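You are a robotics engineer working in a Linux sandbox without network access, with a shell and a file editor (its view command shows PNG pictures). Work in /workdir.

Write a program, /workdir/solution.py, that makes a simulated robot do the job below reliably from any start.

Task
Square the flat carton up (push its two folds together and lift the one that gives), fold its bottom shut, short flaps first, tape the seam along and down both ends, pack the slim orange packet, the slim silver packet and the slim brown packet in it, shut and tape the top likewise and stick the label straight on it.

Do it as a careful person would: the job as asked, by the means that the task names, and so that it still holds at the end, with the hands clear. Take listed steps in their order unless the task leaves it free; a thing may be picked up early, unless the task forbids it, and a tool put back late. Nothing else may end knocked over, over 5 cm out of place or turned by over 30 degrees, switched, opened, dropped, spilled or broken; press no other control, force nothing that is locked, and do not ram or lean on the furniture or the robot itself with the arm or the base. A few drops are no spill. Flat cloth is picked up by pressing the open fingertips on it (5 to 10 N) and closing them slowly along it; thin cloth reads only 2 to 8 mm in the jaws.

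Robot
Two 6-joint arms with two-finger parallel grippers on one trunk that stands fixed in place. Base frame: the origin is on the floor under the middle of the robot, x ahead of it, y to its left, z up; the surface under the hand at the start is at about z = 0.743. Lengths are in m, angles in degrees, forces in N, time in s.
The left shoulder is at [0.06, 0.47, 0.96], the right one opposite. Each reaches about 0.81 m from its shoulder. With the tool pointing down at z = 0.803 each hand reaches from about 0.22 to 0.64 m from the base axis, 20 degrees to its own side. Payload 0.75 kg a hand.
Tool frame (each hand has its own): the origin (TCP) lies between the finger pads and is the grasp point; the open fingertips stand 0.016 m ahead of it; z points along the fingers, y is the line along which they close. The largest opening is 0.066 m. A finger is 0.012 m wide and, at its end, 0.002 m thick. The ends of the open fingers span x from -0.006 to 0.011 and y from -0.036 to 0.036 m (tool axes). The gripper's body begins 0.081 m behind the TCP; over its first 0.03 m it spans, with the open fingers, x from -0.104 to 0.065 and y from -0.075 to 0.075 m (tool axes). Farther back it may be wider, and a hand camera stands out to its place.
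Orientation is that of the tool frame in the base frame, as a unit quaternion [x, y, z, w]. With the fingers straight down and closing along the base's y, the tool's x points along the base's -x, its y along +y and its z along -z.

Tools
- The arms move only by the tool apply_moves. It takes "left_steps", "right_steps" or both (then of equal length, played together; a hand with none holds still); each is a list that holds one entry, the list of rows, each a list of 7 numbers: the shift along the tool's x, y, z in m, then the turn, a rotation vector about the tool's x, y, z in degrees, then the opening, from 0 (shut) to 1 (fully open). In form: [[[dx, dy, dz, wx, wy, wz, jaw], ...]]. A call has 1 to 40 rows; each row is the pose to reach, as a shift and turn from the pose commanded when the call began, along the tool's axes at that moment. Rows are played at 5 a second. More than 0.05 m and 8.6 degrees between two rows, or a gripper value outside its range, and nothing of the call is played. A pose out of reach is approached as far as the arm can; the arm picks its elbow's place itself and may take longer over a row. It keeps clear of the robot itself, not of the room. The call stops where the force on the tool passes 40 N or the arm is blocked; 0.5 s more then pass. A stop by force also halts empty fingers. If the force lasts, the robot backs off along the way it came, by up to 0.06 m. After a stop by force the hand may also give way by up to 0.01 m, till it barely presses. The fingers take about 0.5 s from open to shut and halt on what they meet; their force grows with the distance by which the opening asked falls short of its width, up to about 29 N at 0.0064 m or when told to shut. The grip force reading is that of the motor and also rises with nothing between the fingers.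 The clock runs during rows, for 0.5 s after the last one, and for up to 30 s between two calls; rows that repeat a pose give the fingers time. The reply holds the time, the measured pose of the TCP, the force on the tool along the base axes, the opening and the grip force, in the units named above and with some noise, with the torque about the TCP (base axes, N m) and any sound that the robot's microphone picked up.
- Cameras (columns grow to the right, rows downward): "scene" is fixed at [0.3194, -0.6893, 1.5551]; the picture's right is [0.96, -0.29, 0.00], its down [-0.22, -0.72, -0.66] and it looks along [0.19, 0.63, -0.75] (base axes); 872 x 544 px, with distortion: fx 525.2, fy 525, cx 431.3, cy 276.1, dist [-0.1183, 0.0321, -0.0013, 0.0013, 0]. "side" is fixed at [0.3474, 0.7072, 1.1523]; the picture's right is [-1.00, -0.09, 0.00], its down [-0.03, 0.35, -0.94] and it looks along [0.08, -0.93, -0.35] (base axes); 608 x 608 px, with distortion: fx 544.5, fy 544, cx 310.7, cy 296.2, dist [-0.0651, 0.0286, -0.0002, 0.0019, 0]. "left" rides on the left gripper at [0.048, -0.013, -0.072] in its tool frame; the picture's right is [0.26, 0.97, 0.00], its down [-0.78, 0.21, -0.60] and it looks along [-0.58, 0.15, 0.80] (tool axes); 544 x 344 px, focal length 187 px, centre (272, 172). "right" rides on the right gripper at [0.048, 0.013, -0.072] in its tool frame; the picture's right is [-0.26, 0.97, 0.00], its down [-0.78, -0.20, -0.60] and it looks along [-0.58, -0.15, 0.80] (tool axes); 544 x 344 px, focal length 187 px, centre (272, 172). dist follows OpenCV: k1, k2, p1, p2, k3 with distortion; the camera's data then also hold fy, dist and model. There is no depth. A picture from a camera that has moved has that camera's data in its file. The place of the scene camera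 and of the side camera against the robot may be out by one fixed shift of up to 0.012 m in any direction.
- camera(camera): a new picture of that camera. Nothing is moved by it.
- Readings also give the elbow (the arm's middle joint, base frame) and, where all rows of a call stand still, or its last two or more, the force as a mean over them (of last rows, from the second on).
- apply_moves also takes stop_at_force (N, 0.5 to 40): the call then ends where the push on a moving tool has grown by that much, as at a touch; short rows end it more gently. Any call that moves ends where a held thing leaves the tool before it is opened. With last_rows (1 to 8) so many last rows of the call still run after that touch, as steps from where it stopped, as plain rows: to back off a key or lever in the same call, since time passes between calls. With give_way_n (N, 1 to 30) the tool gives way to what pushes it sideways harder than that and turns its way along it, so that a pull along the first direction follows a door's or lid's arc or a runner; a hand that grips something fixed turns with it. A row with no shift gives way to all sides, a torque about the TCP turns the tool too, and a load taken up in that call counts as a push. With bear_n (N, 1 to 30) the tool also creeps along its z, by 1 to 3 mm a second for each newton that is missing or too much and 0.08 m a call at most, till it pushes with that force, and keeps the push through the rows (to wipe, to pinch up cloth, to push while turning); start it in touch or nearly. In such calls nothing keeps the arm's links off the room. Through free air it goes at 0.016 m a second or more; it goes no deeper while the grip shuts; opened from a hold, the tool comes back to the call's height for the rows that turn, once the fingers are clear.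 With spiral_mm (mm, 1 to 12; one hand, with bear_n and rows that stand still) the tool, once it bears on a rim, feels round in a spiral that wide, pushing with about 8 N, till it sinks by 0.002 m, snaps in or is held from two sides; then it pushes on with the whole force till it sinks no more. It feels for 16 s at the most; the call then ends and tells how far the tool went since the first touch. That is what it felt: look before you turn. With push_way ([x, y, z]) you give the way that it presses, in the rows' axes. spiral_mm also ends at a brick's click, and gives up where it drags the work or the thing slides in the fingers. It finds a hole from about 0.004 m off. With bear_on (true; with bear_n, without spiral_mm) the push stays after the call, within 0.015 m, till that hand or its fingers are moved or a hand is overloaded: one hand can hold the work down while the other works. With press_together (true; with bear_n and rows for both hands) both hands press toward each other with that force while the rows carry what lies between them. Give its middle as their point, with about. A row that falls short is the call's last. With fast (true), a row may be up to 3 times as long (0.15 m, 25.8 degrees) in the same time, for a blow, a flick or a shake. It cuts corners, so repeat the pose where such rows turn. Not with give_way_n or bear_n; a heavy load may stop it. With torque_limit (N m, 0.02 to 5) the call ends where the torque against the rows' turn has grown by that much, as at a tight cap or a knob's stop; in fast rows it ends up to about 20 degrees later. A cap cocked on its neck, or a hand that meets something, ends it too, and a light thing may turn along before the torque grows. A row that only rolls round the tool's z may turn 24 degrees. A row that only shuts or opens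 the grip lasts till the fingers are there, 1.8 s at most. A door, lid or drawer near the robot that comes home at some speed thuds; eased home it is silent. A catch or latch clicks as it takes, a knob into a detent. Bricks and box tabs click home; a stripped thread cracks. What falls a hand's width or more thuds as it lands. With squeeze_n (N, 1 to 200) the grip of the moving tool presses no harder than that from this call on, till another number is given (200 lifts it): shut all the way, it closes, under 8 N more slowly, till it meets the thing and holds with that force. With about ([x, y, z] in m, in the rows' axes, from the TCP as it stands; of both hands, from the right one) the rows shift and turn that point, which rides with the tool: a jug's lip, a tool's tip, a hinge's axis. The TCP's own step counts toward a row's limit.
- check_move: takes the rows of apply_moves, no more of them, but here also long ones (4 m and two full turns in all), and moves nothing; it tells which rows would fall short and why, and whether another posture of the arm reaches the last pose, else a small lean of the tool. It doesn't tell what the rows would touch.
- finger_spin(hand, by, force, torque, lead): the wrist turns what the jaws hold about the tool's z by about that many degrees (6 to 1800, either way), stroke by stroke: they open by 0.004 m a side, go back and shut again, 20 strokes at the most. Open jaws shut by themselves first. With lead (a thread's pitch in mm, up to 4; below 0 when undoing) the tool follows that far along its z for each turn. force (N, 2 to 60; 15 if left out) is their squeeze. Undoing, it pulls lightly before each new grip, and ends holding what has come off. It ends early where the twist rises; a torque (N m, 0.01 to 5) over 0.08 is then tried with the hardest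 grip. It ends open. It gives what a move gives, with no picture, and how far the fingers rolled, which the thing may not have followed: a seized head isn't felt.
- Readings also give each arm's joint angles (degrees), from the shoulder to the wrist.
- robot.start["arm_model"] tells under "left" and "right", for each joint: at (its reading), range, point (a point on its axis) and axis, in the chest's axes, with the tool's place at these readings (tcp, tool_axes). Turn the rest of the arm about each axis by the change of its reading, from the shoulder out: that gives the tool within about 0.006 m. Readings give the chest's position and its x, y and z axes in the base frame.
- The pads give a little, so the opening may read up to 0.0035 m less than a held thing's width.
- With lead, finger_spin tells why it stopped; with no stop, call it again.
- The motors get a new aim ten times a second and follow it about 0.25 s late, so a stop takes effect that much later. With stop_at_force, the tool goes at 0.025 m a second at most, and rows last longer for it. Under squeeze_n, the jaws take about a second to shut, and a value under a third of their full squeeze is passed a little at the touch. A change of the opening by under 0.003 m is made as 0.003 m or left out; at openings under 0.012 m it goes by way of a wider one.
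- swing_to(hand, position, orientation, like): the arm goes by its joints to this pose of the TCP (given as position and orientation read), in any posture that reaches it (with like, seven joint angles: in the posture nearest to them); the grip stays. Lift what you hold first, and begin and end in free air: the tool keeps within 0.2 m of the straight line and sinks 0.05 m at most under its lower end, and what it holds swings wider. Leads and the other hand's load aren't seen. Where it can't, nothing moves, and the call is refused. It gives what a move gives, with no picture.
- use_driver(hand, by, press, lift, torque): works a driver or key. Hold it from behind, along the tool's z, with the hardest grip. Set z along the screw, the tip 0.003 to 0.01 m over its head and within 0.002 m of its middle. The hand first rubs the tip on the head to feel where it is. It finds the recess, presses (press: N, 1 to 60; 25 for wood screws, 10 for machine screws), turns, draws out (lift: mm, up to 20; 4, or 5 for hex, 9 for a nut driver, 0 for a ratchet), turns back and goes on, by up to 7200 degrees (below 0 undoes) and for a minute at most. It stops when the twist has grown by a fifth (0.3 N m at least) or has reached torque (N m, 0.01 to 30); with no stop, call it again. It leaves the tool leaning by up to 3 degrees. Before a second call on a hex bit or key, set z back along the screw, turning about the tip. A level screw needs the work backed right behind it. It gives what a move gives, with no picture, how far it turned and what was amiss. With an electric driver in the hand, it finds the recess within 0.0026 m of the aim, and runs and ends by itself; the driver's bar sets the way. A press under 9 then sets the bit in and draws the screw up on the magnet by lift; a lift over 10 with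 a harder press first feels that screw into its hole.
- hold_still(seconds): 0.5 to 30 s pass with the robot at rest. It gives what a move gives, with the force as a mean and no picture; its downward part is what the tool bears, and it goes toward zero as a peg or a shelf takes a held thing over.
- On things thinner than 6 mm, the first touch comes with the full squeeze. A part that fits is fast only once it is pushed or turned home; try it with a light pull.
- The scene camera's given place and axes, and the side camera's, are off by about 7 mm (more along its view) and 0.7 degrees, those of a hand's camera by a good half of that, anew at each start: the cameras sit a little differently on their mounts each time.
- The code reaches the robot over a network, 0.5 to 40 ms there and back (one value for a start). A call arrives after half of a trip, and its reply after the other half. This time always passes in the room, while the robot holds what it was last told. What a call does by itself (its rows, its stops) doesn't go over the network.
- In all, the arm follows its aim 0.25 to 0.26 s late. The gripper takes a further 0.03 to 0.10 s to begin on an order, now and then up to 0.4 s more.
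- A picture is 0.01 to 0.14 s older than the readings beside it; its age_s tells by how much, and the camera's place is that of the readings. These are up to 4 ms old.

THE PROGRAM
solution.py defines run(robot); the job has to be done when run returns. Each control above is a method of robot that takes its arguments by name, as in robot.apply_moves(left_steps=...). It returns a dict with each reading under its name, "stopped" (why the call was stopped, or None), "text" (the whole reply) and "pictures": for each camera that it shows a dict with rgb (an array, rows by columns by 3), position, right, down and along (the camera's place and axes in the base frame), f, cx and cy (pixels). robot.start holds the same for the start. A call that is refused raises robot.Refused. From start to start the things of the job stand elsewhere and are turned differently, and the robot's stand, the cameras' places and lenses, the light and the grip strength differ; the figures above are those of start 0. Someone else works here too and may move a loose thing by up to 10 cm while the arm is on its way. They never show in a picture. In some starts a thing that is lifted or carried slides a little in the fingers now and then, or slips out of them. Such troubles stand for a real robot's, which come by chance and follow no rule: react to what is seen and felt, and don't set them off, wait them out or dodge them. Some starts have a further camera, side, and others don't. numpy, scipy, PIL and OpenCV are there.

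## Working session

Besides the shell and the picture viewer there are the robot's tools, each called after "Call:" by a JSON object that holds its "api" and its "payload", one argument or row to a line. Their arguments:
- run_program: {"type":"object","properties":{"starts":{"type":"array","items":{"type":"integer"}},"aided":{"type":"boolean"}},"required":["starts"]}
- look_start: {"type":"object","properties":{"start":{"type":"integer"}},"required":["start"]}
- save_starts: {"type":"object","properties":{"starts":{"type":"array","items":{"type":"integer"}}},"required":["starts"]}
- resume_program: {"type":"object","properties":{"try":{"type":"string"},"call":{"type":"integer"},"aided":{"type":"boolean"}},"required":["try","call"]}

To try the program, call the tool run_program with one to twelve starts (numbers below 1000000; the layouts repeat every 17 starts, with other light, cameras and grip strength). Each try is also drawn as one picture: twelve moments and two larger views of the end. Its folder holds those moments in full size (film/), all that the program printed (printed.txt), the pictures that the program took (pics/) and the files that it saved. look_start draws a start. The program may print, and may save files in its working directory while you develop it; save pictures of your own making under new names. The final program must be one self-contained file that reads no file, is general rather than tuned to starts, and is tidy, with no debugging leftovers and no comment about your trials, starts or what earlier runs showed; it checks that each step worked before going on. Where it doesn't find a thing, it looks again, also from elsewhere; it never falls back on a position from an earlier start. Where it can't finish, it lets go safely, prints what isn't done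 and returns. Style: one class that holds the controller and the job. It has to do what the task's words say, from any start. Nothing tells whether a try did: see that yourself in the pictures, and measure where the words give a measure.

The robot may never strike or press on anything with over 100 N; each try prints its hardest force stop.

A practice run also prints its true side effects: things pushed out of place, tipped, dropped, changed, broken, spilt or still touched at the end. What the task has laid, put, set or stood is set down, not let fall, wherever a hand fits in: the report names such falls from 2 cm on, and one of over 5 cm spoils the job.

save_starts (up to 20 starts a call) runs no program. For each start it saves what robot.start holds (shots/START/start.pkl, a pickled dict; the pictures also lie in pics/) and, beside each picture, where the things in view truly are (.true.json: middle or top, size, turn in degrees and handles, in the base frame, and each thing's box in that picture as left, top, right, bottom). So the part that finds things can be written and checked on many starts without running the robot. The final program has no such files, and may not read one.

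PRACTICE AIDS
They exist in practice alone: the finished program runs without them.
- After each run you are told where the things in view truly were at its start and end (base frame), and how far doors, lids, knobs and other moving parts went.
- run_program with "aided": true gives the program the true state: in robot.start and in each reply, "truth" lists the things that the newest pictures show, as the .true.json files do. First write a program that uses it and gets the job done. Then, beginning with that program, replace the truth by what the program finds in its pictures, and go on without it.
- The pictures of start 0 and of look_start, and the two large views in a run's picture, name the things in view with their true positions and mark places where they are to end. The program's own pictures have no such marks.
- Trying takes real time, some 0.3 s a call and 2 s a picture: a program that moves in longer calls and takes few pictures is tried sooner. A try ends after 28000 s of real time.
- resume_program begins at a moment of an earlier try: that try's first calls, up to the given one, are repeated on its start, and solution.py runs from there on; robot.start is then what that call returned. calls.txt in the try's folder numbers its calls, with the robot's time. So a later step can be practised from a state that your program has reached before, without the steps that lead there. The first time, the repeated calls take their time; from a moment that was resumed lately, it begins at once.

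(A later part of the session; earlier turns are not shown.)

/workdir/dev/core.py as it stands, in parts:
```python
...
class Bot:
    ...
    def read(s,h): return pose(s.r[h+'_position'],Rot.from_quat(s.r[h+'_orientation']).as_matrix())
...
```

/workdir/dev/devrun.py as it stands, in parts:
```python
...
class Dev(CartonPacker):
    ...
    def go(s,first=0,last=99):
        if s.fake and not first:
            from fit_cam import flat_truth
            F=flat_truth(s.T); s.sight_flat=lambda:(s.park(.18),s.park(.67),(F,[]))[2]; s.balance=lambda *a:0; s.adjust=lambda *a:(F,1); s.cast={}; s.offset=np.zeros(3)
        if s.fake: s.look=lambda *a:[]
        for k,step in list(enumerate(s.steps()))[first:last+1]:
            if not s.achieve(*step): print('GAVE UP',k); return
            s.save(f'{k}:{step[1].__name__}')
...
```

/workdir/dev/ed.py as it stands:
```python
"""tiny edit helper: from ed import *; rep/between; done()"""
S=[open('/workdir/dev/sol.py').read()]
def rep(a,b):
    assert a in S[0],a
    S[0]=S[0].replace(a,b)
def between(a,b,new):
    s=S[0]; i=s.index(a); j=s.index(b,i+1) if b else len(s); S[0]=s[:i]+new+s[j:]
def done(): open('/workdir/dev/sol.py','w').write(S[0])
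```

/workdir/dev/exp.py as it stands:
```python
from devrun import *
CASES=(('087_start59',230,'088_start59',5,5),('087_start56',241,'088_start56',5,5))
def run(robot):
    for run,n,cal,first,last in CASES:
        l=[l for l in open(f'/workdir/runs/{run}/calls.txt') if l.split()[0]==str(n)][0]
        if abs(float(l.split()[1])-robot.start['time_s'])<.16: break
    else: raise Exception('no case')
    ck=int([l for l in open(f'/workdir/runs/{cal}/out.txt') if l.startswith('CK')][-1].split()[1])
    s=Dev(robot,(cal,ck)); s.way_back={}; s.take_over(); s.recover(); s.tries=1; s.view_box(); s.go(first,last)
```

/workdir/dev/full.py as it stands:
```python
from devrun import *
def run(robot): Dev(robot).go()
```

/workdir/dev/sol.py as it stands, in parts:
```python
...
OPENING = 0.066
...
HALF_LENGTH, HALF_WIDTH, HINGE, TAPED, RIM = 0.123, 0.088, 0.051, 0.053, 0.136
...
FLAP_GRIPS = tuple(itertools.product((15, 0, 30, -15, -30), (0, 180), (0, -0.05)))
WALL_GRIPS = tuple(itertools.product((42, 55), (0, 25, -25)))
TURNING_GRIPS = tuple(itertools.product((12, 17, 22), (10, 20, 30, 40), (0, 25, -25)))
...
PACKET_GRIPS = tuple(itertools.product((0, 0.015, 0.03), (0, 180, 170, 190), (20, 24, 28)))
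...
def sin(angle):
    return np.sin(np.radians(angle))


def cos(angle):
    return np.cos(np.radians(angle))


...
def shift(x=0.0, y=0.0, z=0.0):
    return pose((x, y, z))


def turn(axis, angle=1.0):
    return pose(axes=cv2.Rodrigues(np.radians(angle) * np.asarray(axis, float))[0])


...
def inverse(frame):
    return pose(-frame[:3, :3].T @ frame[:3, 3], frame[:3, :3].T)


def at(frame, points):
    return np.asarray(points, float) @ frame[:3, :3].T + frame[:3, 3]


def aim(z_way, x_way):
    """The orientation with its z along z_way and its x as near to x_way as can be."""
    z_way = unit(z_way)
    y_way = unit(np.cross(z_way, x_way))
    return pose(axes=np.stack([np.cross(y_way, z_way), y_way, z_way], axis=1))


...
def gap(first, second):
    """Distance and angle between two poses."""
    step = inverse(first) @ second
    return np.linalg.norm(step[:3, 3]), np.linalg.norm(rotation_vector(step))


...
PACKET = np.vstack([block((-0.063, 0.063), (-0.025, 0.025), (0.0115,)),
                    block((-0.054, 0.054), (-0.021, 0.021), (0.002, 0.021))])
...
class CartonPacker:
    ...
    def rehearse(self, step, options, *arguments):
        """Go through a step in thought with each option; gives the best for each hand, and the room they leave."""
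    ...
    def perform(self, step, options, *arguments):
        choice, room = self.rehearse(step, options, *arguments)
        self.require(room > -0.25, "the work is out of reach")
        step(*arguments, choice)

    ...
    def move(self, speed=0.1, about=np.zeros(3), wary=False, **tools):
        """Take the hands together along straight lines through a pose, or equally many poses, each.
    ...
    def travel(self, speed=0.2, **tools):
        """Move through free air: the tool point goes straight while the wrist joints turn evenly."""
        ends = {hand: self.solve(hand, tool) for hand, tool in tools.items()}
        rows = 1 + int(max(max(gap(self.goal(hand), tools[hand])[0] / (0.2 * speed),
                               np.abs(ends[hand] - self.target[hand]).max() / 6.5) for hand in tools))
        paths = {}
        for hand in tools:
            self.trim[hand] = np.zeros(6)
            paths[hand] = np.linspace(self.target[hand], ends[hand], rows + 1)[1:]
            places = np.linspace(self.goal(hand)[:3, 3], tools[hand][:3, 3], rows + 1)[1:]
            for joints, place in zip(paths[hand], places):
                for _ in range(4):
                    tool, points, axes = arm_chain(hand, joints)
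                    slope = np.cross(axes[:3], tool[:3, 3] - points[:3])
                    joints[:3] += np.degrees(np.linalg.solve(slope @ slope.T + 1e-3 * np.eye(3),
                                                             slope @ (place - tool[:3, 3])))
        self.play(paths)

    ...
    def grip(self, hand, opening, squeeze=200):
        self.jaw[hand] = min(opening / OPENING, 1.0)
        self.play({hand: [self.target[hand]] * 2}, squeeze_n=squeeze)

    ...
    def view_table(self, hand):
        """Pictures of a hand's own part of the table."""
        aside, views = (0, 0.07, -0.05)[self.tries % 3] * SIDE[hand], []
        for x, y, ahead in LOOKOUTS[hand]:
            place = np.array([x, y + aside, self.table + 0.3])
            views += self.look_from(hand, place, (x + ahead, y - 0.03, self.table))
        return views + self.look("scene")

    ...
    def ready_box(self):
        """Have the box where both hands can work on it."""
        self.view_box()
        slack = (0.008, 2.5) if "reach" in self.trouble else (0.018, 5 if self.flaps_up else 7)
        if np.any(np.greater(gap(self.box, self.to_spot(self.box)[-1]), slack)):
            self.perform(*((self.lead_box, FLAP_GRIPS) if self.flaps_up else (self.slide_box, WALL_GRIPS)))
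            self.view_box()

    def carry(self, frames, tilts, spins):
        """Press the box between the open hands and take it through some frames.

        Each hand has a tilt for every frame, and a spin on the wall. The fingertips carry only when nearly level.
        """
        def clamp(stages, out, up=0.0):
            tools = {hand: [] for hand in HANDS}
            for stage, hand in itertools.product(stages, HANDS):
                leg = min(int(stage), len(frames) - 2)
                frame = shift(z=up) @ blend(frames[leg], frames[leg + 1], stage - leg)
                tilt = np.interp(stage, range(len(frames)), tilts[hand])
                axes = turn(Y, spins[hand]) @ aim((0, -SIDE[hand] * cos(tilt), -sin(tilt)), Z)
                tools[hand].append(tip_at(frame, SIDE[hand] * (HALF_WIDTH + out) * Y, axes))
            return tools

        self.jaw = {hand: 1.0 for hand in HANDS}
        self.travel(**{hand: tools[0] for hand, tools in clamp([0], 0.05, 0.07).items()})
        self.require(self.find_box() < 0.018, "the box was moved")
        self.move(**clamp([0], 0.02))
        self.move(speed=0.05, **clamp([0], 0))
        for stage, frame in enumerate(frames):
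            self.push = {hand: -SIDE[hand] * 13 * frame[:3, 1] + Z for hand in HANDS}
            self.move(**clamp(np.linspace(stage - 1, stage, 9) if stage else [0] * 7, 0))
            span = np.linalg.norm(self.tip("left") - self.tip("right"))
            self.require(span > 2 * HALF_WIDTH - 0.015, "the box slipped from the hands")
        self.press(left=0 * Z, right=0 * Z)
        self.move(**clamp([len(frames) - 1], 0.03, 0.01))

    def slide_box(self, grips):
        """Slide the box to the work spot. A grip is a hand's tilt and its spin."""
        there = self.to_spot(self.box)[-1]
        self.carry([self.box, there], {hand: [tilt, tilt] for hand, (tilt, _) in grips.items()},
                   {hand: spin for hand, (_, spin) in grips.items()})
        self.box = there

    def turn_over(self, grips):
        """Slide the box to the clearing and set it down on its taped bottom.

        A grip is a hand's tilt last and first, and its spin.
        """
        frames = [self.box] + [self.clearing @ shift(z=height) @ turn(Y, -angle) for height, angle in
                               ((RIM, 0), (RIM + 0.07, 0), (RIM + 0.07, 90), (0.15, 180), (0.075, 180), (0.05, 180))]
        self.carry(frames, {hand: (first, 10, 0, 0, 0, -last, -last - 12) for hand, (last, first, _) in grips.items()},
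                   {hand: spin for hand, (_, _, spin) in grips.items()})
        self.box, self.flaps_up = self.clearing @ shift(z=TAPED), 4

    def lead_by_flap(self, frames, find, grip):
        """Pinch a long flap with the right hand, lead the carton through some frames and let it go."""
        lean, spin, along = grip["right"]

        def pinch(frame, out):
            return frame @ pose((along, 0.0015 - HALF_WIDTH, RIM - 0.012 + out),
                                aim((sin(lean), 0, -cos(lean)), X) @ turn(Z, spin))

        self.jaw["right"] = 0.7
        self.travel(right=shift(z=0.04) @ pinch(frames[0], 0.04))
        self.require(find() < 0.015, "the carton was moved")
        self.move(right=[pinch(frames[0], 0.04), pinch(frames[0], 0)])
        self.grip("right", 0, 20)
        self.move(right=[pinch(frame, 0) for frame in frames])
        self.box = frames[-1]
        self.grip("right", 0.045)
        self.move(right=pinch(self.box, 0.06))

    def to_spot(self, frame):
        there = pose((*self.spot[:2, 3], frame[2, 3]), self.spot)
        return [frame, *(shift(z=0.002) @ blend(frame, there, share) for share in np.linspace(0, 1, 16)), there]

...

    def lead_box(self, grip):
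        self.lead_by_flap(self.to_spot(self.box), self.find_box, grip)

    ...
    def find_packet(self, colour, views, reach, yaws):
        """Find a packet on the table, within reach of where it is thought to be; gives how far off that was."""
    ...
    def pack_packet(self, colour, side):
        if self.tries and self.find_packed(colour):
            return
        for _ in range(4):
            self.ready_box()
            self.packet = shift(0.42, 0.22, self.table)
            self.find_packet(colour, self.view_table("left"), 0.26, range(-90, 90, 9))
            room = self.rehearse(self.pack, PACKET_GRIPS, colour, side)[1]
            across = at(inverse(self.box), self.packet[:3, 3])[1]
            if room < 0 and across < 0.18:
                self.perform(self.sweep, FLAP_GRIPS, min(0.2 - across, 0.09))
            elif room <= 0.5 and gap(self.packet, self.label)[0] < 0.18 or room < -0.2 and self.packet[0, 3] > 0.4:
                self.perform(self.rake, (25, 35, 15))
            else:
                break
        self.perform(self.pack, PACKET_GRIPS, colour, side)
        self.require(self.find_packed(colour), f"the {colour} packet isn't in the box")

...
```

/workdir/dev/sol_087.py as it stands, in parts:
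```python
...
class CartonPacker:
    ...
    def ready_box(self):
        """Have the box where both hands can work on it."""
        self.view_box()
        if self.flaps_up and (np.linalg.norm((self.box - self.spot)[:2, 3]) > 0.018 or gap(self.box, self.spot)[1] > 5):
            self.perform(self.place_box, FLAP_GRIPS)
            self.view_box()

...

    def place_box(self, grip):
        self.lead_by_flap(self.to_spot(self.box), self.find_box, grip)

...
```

View /workdir/v/m.png

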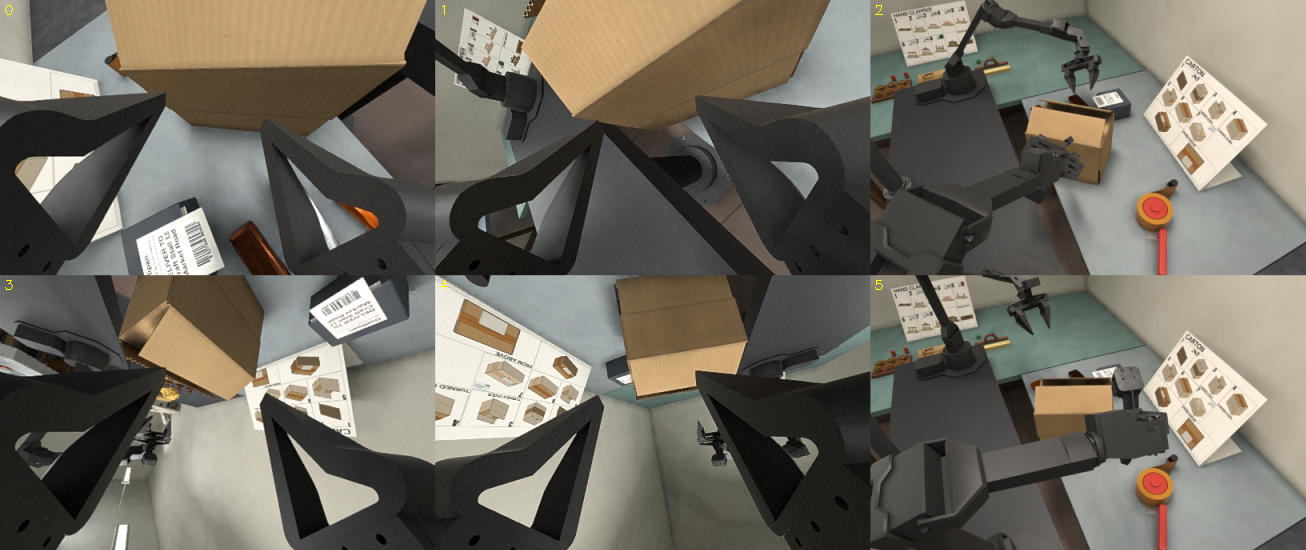

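```bash
cd /workdir/dev; cat > e1.py <<'E'
from ed import *
rep('''product((42, 55), (0, 25, -25))''','''product((12, 25), (0, 25, -25))''')
rep('''        slack = (0.008, 2.5) if "reach" in self.trouble else (0.018, 5 if self.flaps_up else 7)
        if np.any(np.greater(gap(self.box, self.to_spot(self.box)[-1]), slack)):
''','''        cramped = "reach" in self.trouble
        off = np.greater(gap(self.box, self.to_spot(self.box)[-1]), (0.008, 2.5) if cramped else (0.018, 5))
        if off.any() and (self.flaps_up or cramped):
''')
between('''    def slide_box(self, grips):''','''    def turn_over(''','''    def carry_box(self, grips):
        """Take the box to the work spot by its walls. A grip is a hand's tilt (more on a low box) and its spin."""
        there, more = self.to_spot(self.box)[-1], 30 * (self.box[2, 3] < self.table + 0.1)
        self.carry([self.box, self.box @ shift(z=0.01), there @ shift(z=0.01), there],
                   {hand: [tilt + more] * 4 for hand, (tilt, _) in grips.items()},
                   {hand: spin for hand, (_, spin) in grips.items()})
        self.box = there

''')
rep('self.slide_box','self.carry_box')
between('''        for _ in range(4):
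            self.ready_box()''','''        self.perform(self.pack, PACKET''','''        for may_clear in (True, True, True, False):
            self.ready_box()
            self.packet = shift(0.42, 0.22, self.table)
            self.find_packet(colour, self.view_table("left"), 0.26, range(-90, 90, 9))
            room = self.rehearse(self.pack, PACKET_GRIPS, colour, side)[1] if may_clear else 1
            across = at(inverse(self.box), self.packet[:3, 3])[1]
            if room < 0 and across < 0.18:
                self.perform(self.sweep, FLAP_GRIPS, min(0.2 - across, 0.09))
            elif room <= 0.5 and gap(self.packet, self.label)[0] < 0.18 or room < -0.2 and self.packet[0, 3] > 0.4:
                self.perform(self.rake, (25, 35, 15))
            else:
                break
''')
done()
E
./py e1.py; awk 'length>120' sol.py; sed -i 's/slide_box/carry_box/' scanm.py; sed -i 's/s.view_box(); s.go/s.trouble="reach"; s.ready_box(); s.go/' exp.py;  cd /tmp; /workdir/dev/py /workdir/dev/scanm.py e
```

```text
0.136 | 0.42 | -0.08 | -9.0l@992farr@998jump | -9.0l@992far | . | . | .
0.136 | 0.37 | -0.05 | -9.0l@992farr@998jump | 0.1l@998obstr@994obst | . | . | .
0.136 | 0.37 | -0.13 | -9.0l@992farr@998jump | -1.3l@992q3r@992obst | . | . | .
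0.136 | 0.47 | -0.13 | -9.0l@992farr@994q4 | -9.0l@992far | -0.2l@995obst | . | .
0.136 | 0.46 | -0.04 | -9.0l@992farr@998jump | -9.0l@992far | 0.1l@998obst | . | .
0.053 | 0.42 | -0.08 | -9.0l@992far | -0.9l@998obst | 0.3l@998obst | 0.3l@998obst | -0.2l@998obst
0.053 | 0.37 | -0.05 | -0.9l@998obstr@994obst | 0.3l@998obst | 0.3l@998obst | 0.3l@998obst | -0.2l@998obst
0.053 | 0.37 | -0.13 | -9.0l@992farr@994obst | 0.3l@998obst | 0.3l@998obst | 0.3l@998obst | -0.2l@998obst
0.053 | 0.47 | -0.13 | -9.0l@992far | -9.0l@992far | -0.9l@995obst | 0.3l@998obst | 0.3l@998obst
0.053 | 0.46 | -0.04 | -9.0l@992far | -0.9l@998obst | -0.2l@998obst | 0.3l@998obst | -0.2l@998obst
```

Call:
{"api": "resume_program", "payload": {
  "try": "087_start56",
  "call": 241,
  "aided": true
}}

```text
start 56: the program ran to its end; ended at 456 s after 16 calls; force stops 0; side effects: none; picture: runs/091_start56/film.png
truly, at the start (base frame, m): flat carton middle [0.457, -0.124, 0.747], turned -85.0 degrees; slim orange packet middle [0.35, 0.216, 0.757], turned -79.0 degrees; flat carton inside top [0.413, -0.128, 0.834], turned -85.0 degrees; slim silver packet middle [0.438, 0.185, 0.757], turned -96.0 degrees; slim brown packet middle [0.529, 0.214, 0.757], turned -84.0 degrees; label middle [0.615, 0.118, 0.821], turned -95.0 degrees; flat carton left bottom flap middle [0.365, -0.097, 0.754], turned to 0.0 degrees (shut 90.0, open 0.0); flat carton front bottom flap middle [0.364, -0.132, 0.747], turned to 0.0 degrees (shut 90.0, open 0.0); flat carton left wall middle [0.454, -0.089, 0.754], turned to 2.0 degrees (shut 90.0, open 0.0); label feeder middle [0.64, 0.116, 0.783], turned -95.0 degrees; flat carton back bottom flap middle [0.378, -0.301, 0.757],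 turned to 0.0 degrees (shut 90.0, open 0.0); flat carton left top flap middle [0.544, -0.082, 0.754], turned to 0.0 degrees (shut 90.0, open 0.0); flat carton front top flap middle [0.551, -0.117, 0.747], turned to 0.0 degrees (shut 90.0, open 0.0); flat carton back wall middle [0.471, -0.294, 0.757], turned to 178.0 degrees (shut 90.0, open 0.0); flat carton right bottom flap middle [0.384, -0.336, 0.75], turned to -0.0 degrees (shut 90.0, open 0.0); flat carton right wall middle [0.474, -0.329, 0.75], turned to 2.0 degrees (shut 90.0, open 0.0)
truly, at the end (base frame, m): flat carton middle [0.432, 0.001, 0.882], turned 139.0 degrees; slim orange packet middle [0.35, 0.216, 0.757], turned -79.0 degrees; slim silver packet middle [0.438, 0.185, 0.757], turned -96.0 degrees; slim brown packet middle [0.529, 0.214, 0.757], turned -84.0 degrees; label middle [0.615, 0.118, 0.821], turned -95.0 degrees; flat carton back wall middle [0.313, -0.125, 0.882], turned to 92.3 degrees (shut 90.0, open 0.0); flat carton back bottom flap middle [0.335, -0.099, 0.959], turned to 53.3 degrees (shut 90.0, open 0.0); flat carton front bottom flap middle [0.409, -0.025, 0.959], turned to 53.1 degrees (shut 90.0, open 0.0); flat carton front top flap middle [0.432, 0.001, 0.788], turned to 0.1 degrees (shut 90.0, open 0.0); flat carton back top flap middle [0.313, -0.124, 0.788], turned to 1.2 degrees (shut 90.0, open 0.0); flat carton left bottom flap middle [0.433, -0.113, 0.927], turned to 92.7 degrees (shut 90.0, open 0.0); flat carton right bottom flap middle [0.312, -0.011, 0.929], turned to 90.1 degrees (shut 90.0, open 0.0); flat carton right wall middle [0.281, 0.018, 0.882], turned to 87.7 degrees (shut 90.0, open 0.0); flat carton left wall middle [0.464, -0.143, 0.882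], turned to 87.7 degrees (shut 90.0, open 0.0); flat carton right top flap middle [0.281, 0.018, 0.792], turned to -0.0 degrees (shut 90.0, open 0.0); flat carton left top flap middle [0.464, -0.143, 0.792], turned to 0.0 degrees (shut 90.0, open 0.0)
truly, parts that move: flat carton left bottom flap turns from 90 (shut) to 0 (open) degrees: 0 at the start, 0 to 92.7 on the way, 92.7 at the end; flat carton front bottom flap turns from 90 (shut) to 0 (open) degrees: 0 at the start, 0 to 53.1 on the way, 53.1 at the end; flat carton left wall turns from 90 (shut) to 0 (open) degrees: 2 at the start, 2 to 87.7 on the way, 87.7 at the end; flat carton back bottom flap turns from 90 (shut) to 0 (open) degrees: 0 at the start, 0 to 53.3 on the way, 53.3 at the end; flat carton left top flap turns from 90 (shut) to 0 (open) degrees: 0 at the start, 0 to 0 on the way, 0 at the end; flat carton front top flap turns from 90 (shut) to 0 (open) degrees: 0 at the start, 0 to 0.1 on the way, 0.1 at the end; flat carton back wall turns from 90 (shut) to 0 (open) degrees: 178 at the start, 92.3 to 178 on the way, 92.3 at the end; flat carton right bottom flap turns from 90 (shut) to 0 (open) degrees: -0 at the start, -0 to 90.1 on the way, 90.1 at the end
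, in play
    raise RuntimeError(trouble)
RuntimeError: a pose was out of reach
```

```bash
cd /workdir/dev; cut -c1-170 ../runs/091_start56/out.txt; grep carry ../runs/091_start56/log.txt | cut -c1-160
```

```text
  box 288 moved 65 err -2,3 -0.7 score 0.50 at 0.366,-0.059 -42
  > carry_box [(25, -25), (25, 25)] r@995 obst room 0.7 0.2
  box 292 moved 3 err -2,6 -2.4 score 0.57 at 0.366,-0.056 -43
   >> 293 carry:994 move right hand out of reach, approached as far as the arm can: row 4 (row 4: the arm would meet the robot's body; short by 0.009 m and 0.0 degrees)
EXC ['ready_box:973', 'perform:455', 'carry_box:1007', 'carry:994', 'move:510', 'play:50', 'play:495'] RuntimeError: a pose was out of reach
289 carry:992 travel | l e -0,2,2 F -5,2,0 w66 | r e 0,0,-2 F -1,-3,0 w66 | c 0.432,0.001,0.882 y139 t90 w88 b93,90,53,53 t0,-0,0,1
293 carry:994 move | l e 0,0,2 F 0,-0,0 w66 | r e -3,-3,7 F -0,-1,2 w66 | c 0.432,0.001,0.882 y139 t90 w88 b93,90,53,53 t0,-0,0,1 right hand out of reach, appro
```

```bash
cd /workdir/dev; cat > e1.py <<'E'
from ed import *
old=open('sol_087.py').read()
t=old[old.index('    def turn_over('):old.index('    def lead_by_flap(')]
between('    def carry(','    def lead_by_flap(',t)
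rep('''WALL_GRIPS = tuple(itertools.product((12, 25), (0, 25, -25)))
''','')
rep('''self.perform(*((self.lead_box, FLAP_GRIPS) if self.flaps_up else (self.carry_box, WALL_GRIPS)))''','self.perform(self.place_box, FLAP_GRIPS)')
rep('def lead_box','def place_box')
between('''        """Pinch a long flap with the right hand''','''        self.travel(right=shift(z=0.04) @ pinch(''','''        """Pinch a long flap with the right hand, lead the carton through some frames and let it go.

        That is the right flap while they stand, and the left one once they have been folded and sprung back.
        """
        lean, spin, along = grip["right"]
        side, angle, opening = (-1, 0, 0.046) if self.flaps_up else (1, 52, 0.026)
        flap = shift(along, side * (HALF_WIDTH - 0.0015), HINGE) @ turn(X, angle) @ shift(z=RIM - HINGE - 0.012)

        def pinch(frame, out):
            return frame @ flap @ shift(z=out) @ aim((sin(lean), 0, -cos(lean)), X) @ turn(Z, spin)

        self.jaw["right"] = opening / OPENING
''')
rep('''        self.grip("right", 0.045)
        self.move(right=pinch(self.box, 0.06))''','''        self.grip("right", opening)
        self.move(right=pinch(self.box, 0.06))''')
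done()
E
./py e1.py; awk 'length>120' sol.py; sed -i 's/R_(p.carry_box,WALL_GRIPS)/(setattr(p,"flaps_up",0),R_(p.place_box,FLAP_GRIPS))[1]/;s/lead_box/place_box/' scanm.py;  cd /tmp; /workdir/dev/py /workdir/dev/scanm.py e
```

```text
0.136 | 0.42 | -0.08 | . | . | . | . | .
0.136 | 0.37 | -0.05 | . | . | . | . | .
0.136 | 0.37 | -0.13 | . | . | . | . | .
0.136 | 0.47 | -0.13 | . | . | . | . | .
0.136 | 0.46 | -0.04 | . | . | . | . | .
0.053 | 0.42 | -0.08 | . | . | . | . | .
0.053 | 0.37 | -0.05 | . | . | . | . | .
0.053 | 0.37 | -0.13 | . | . | . | . | .
0.053 | 0.47 | -0.13 | . | . | . | . | .
0.053 | 0.46 | -0.04 | . | . | . | . | .
```

Call:
{"api": "resume_program", "payload": {
  "try": "087_start56",
  "call": 241,
  "aided": true
}}

```text
start 56: the program ran to its end; ended at 629 s after 131 calls; force stops 0; side effects: none; picture: runs/092_start56/film.png
truly, at the start (base frame, m): flat carton middle [0.457, -0.124, 0.747], turned -85.0 degrees; slim orange packet middle [0.35, 0.216, 0.757], turned -79.0 degrees; flat carton inside top [0.413, -0.128, 0.834], turned -85.0 degrees; slim silver packet middle [0.438, 0.185, 0.757], turned -96.0 degrees; slim brown packet middle [0.529, 0.214, 0.757], turned -84.0 degrees; label middle [0.615, 0.118, 0.821], turned -95.0 degrees; flat carton left bottom flap middle [0.365, -0.097, 0.754], turned to 0.0 degrees (shut 90.0, open 0.0); flat carton front bottom flap middle [0.364, -0.132, 0.747], turned to 0.0 degrees (shut 90.0, open 0.0); flat carton left wall middle [0.454, -0.089, 0.754], turned to 2.0 degrees (shut 90.0, open 0.0); label feeder middle [0.64, 0.116, 0.783], turned -95.0 degrees; flat carton back bottom flap middle [0.378, -0.301, 0.757], turned to 0.0 degrees (shut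 90.0, open 0.0); flat carton left top flap middle [0.544, -0.082, 0.754], turned to 0.0 degrees (shut 90.0, open 0.0); flat carton front top flap middle [0.551, -0.117, 0.747], turned to 0.0 degrees (shut 90.0, open 0.0); flat carton back wall middle [0.471, -0.294, 0.757], turned to 178.0 degrees (shut 90.0, open 0.0); flat carton right bottom flap middle [0.384, -0.336, 0.75], turned to -0.0 degrees (shut 90.0, open 0.0); flat carton right wall middle [0.474, -0.329, 0.75], turned to 2.0 degrees (shut 90.0, open 0.0)
truly, at the end (base frame, m): flat carton middle [0.455, -0.019, 0.882], turned 159.0 degrees; slim orange packet middle [0.35, 0.216, 0.757], turned -79.0 degrees; flat carton inside top [0.424, -0.1, 0.927], turned 159.0 degrees; slim silver packet middle [0.438, 0.185, 0.757], turned -96.0 degrees; slim brown packet middle [0.529, 0.214, 0.757], turned -84.0 degrees; label middle [0.615, 0.118, 0.821], turned -95.0 degrees; flat carton right bottom flap middle [0.347, -0.073, 0.929], turned to 90.4 degrees (shut 90.0, open 0.0); flat carton left bottom flap middle [0.496, -0.125, 0.927], turned to 92.6 degrees (shut 90.0, open 0.0); flat carton right wall middle [0.307, -0.056, 0.882], turned to 87.9 degrees (shut 90.0, open 0.0); flat carton left wall middle [0.536, -0.142, 0.882], turned to 87.9 degrees (shut 90.0, open 0.0); flat carton back bottom flap middle [0.403, -0.139, 0.933], turned to 90.2 degrees (shut 90.0, open 0.0); flat carton front bottom flap middle [0.44, -0.059, 0.932], turned to 90.3 degrees (shut 90.0, open 0.0); flat carton back wall middle [0.388, -0.179, 0.882], turned to 92.1 degrees (shut 90.0, open 0.0); flat carton right top flap middle [0.307, -0.056, 0.792], turned to -0.0 degrees (shut 90.0, open 0.0); flat carton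 left top flap middle [0.536, -0.142, 0.792], turned to 0.0 degrees (shut 90.0, open 0.0); red tape gun middle [0.489, -0.421, 0.775], turned 52.0 degrees
truly, parts that move: flat carton left bottom flap turns from 90 (shut) to 0 (open) degrees: 0 at the start, 0 to 92.7 on the way, 92.6 at the end; flat carton front bottom flap turns from 90 (shut) to 0 (open) degrees: 0 at the start, 0 to 90.3 on the way, 90.3 at the end; flat carton left wall turns from 90 (shut) to 0 (open) degrees: 2 at the start, 2 to 87.9 on the way, 87.9 at the end; flat carton back bottom flap turns from 90 (shut) to 0 (open) degrees: 0 at the start, 0 to 90.3 on the way, 90.2 at the end; flat carton left top flap turns from 90 (shut) to 0 (open) degrees: 0 at the start, 0 to 0 on the way, 0 at the end; flat carton front top flap turns from 90 (shut) to 0 (open) degrees: 0 at the start, 0 to 5.3 on the way, 1.7 at the end; flat carton back wall turns from 90 (shut) to 0 (open) degrees: 178 at the start, 92.1 to 178 on the way, 92.1 at the end; flat carton right bottom flap turns from 90 (shut) to 0 (open) degrees: -0 at the start, -0 to 90.4 on the way, 90.4 at the end
```

```bash
cd /workdir/dev; cut -c1-170 ../runs/092_start56/out.txt; grep lead_by ../runs/092_start56/log.txt | cut -c1-160
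```

```text
  box 288 moved 65 err -2,3 -0.7 score 0.50 at 0.366,-0.059 -42
  > place_box [(15, 0, 0), (30, 0, 0)] room 1.0 1.0
  box 292 moved 1 err -2,3 -1.1 score 0.51 at 0.366,-0.059 -42
  box 302 moved 22 err -5,4 -0.1 score 0.47 at 0.411,-0.097 -21
  gun 312 moved 113 err 0,-0 0.3 score 0.93,0.29,0.23,0.29 390 tilt 0
  box 317 moved 1 err -5,4 -0.5 score 0.56 at 0.411,-0.097 -22
  > fold_long_flaps [0, 0] room 1.0 1.0
  box 321 moved 0 err -4,4 -1.3 score 0.56 at 0.411,-0.096 -22
  box 337 moved 1 err -5,3 -0.7 score 0.55 at 0.411,-0.097 -22
  gun 340 moved 1 err 1,-1 -0.2 score 0.73 122 tilt 0
  hold 348 0,-0,-4 sag 51 roller err 2,-0,-5 rot 1.2,1.7,-0.2 n 104
  > tape_seam [12, 12] room 1.0 1.0
  hold 354 -1,-0,-3 sag 49 roller err 1,1,0 rot 2.2,-1.0,0.2 n 138
  hold 363 -4,1,-2 sag 48 roller err 2,-1,3 rot 0.6,-1.4,-0.2 n 116
  hold 375 -1,1,-3 sag 48 roller err 1,1,2 rot 0.4,-0.6,-0.1 n 103
   >> 382 roll:1254 move heard: snap
  box 398 moved 3 err -3,2 -0.4 score 0.73 at 0.413,-0.095 -21
  tape 408 #################################################
CK 408 5:seal t 629.1 c 0.455,-0.019,0.882 y159 t90 w88 b93,90,90,90 t0,-0,2,1
289 lead_by_flap:1020 travel | r e -0,-1,-2 F -2,-3,-1 w26 | c 0.432,0.001,0.882 y139 t90 w88 b93,90,53,53 t0,-0,0,1
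293 lead_by_flap:1022 move | r e -3,1,2 F -2,-3,2 w26 | c 0.432,0.002,0.882 y139 t90 w88 b93,90,53,72 t0,-0,1,1
294 lead_by_flap:1023 grip | r e -1,2,1 F -2,-2,1 w3 | c 0.432,0.002,0.882 y139 t90 w88 b93,90,52,61 t0,-0,1,1
295 lead_by_flap:1024 move | r e -2,2,2 F -1,2,1 w3 | c 0.471,-0.004,0.883 y156 t90 w88 b93,90,51,59 t0,-0,1,1
296 lead_by_flap:1026 grip | r e -1,2,3 F 1,1,2 w25 | c 0.465,-0.015,0.882 y156 t90 w88 b93,90,50,65 t0,-0,1,2
297 lead_by_flap:1027 move | r e -0,0,1 F 1,3,-1 w26 | c 0.454,-0.022,0.882 y159 t90 w88 b93,90,50,53 t0,-0,1,2
```

```bash
cd /workdir/dev; cat > e1.py <<'E'
from ed import *
rep('''        side, angle, opening = (-1, 0, 0.046) if self.flaps_up else (1, 52, 0.026)''','''        side, angle, self.jaw["right"], release = (-1, 0, 0.7, 0.045) if self.flaps_up else (1, 52, 0.4, 0.012)''')
rep('''        self.jaw["right"] = opening / OPENING
''','')
rep('''self.grip("right", opening)''','''self.grip("right", release)''')
done()
E
./py e1.py; cp full.py exp.py; cp sol.py sol_093.py; ./py dry.py 5 | tail -1
```

```text
5 | ok | 937; 
```

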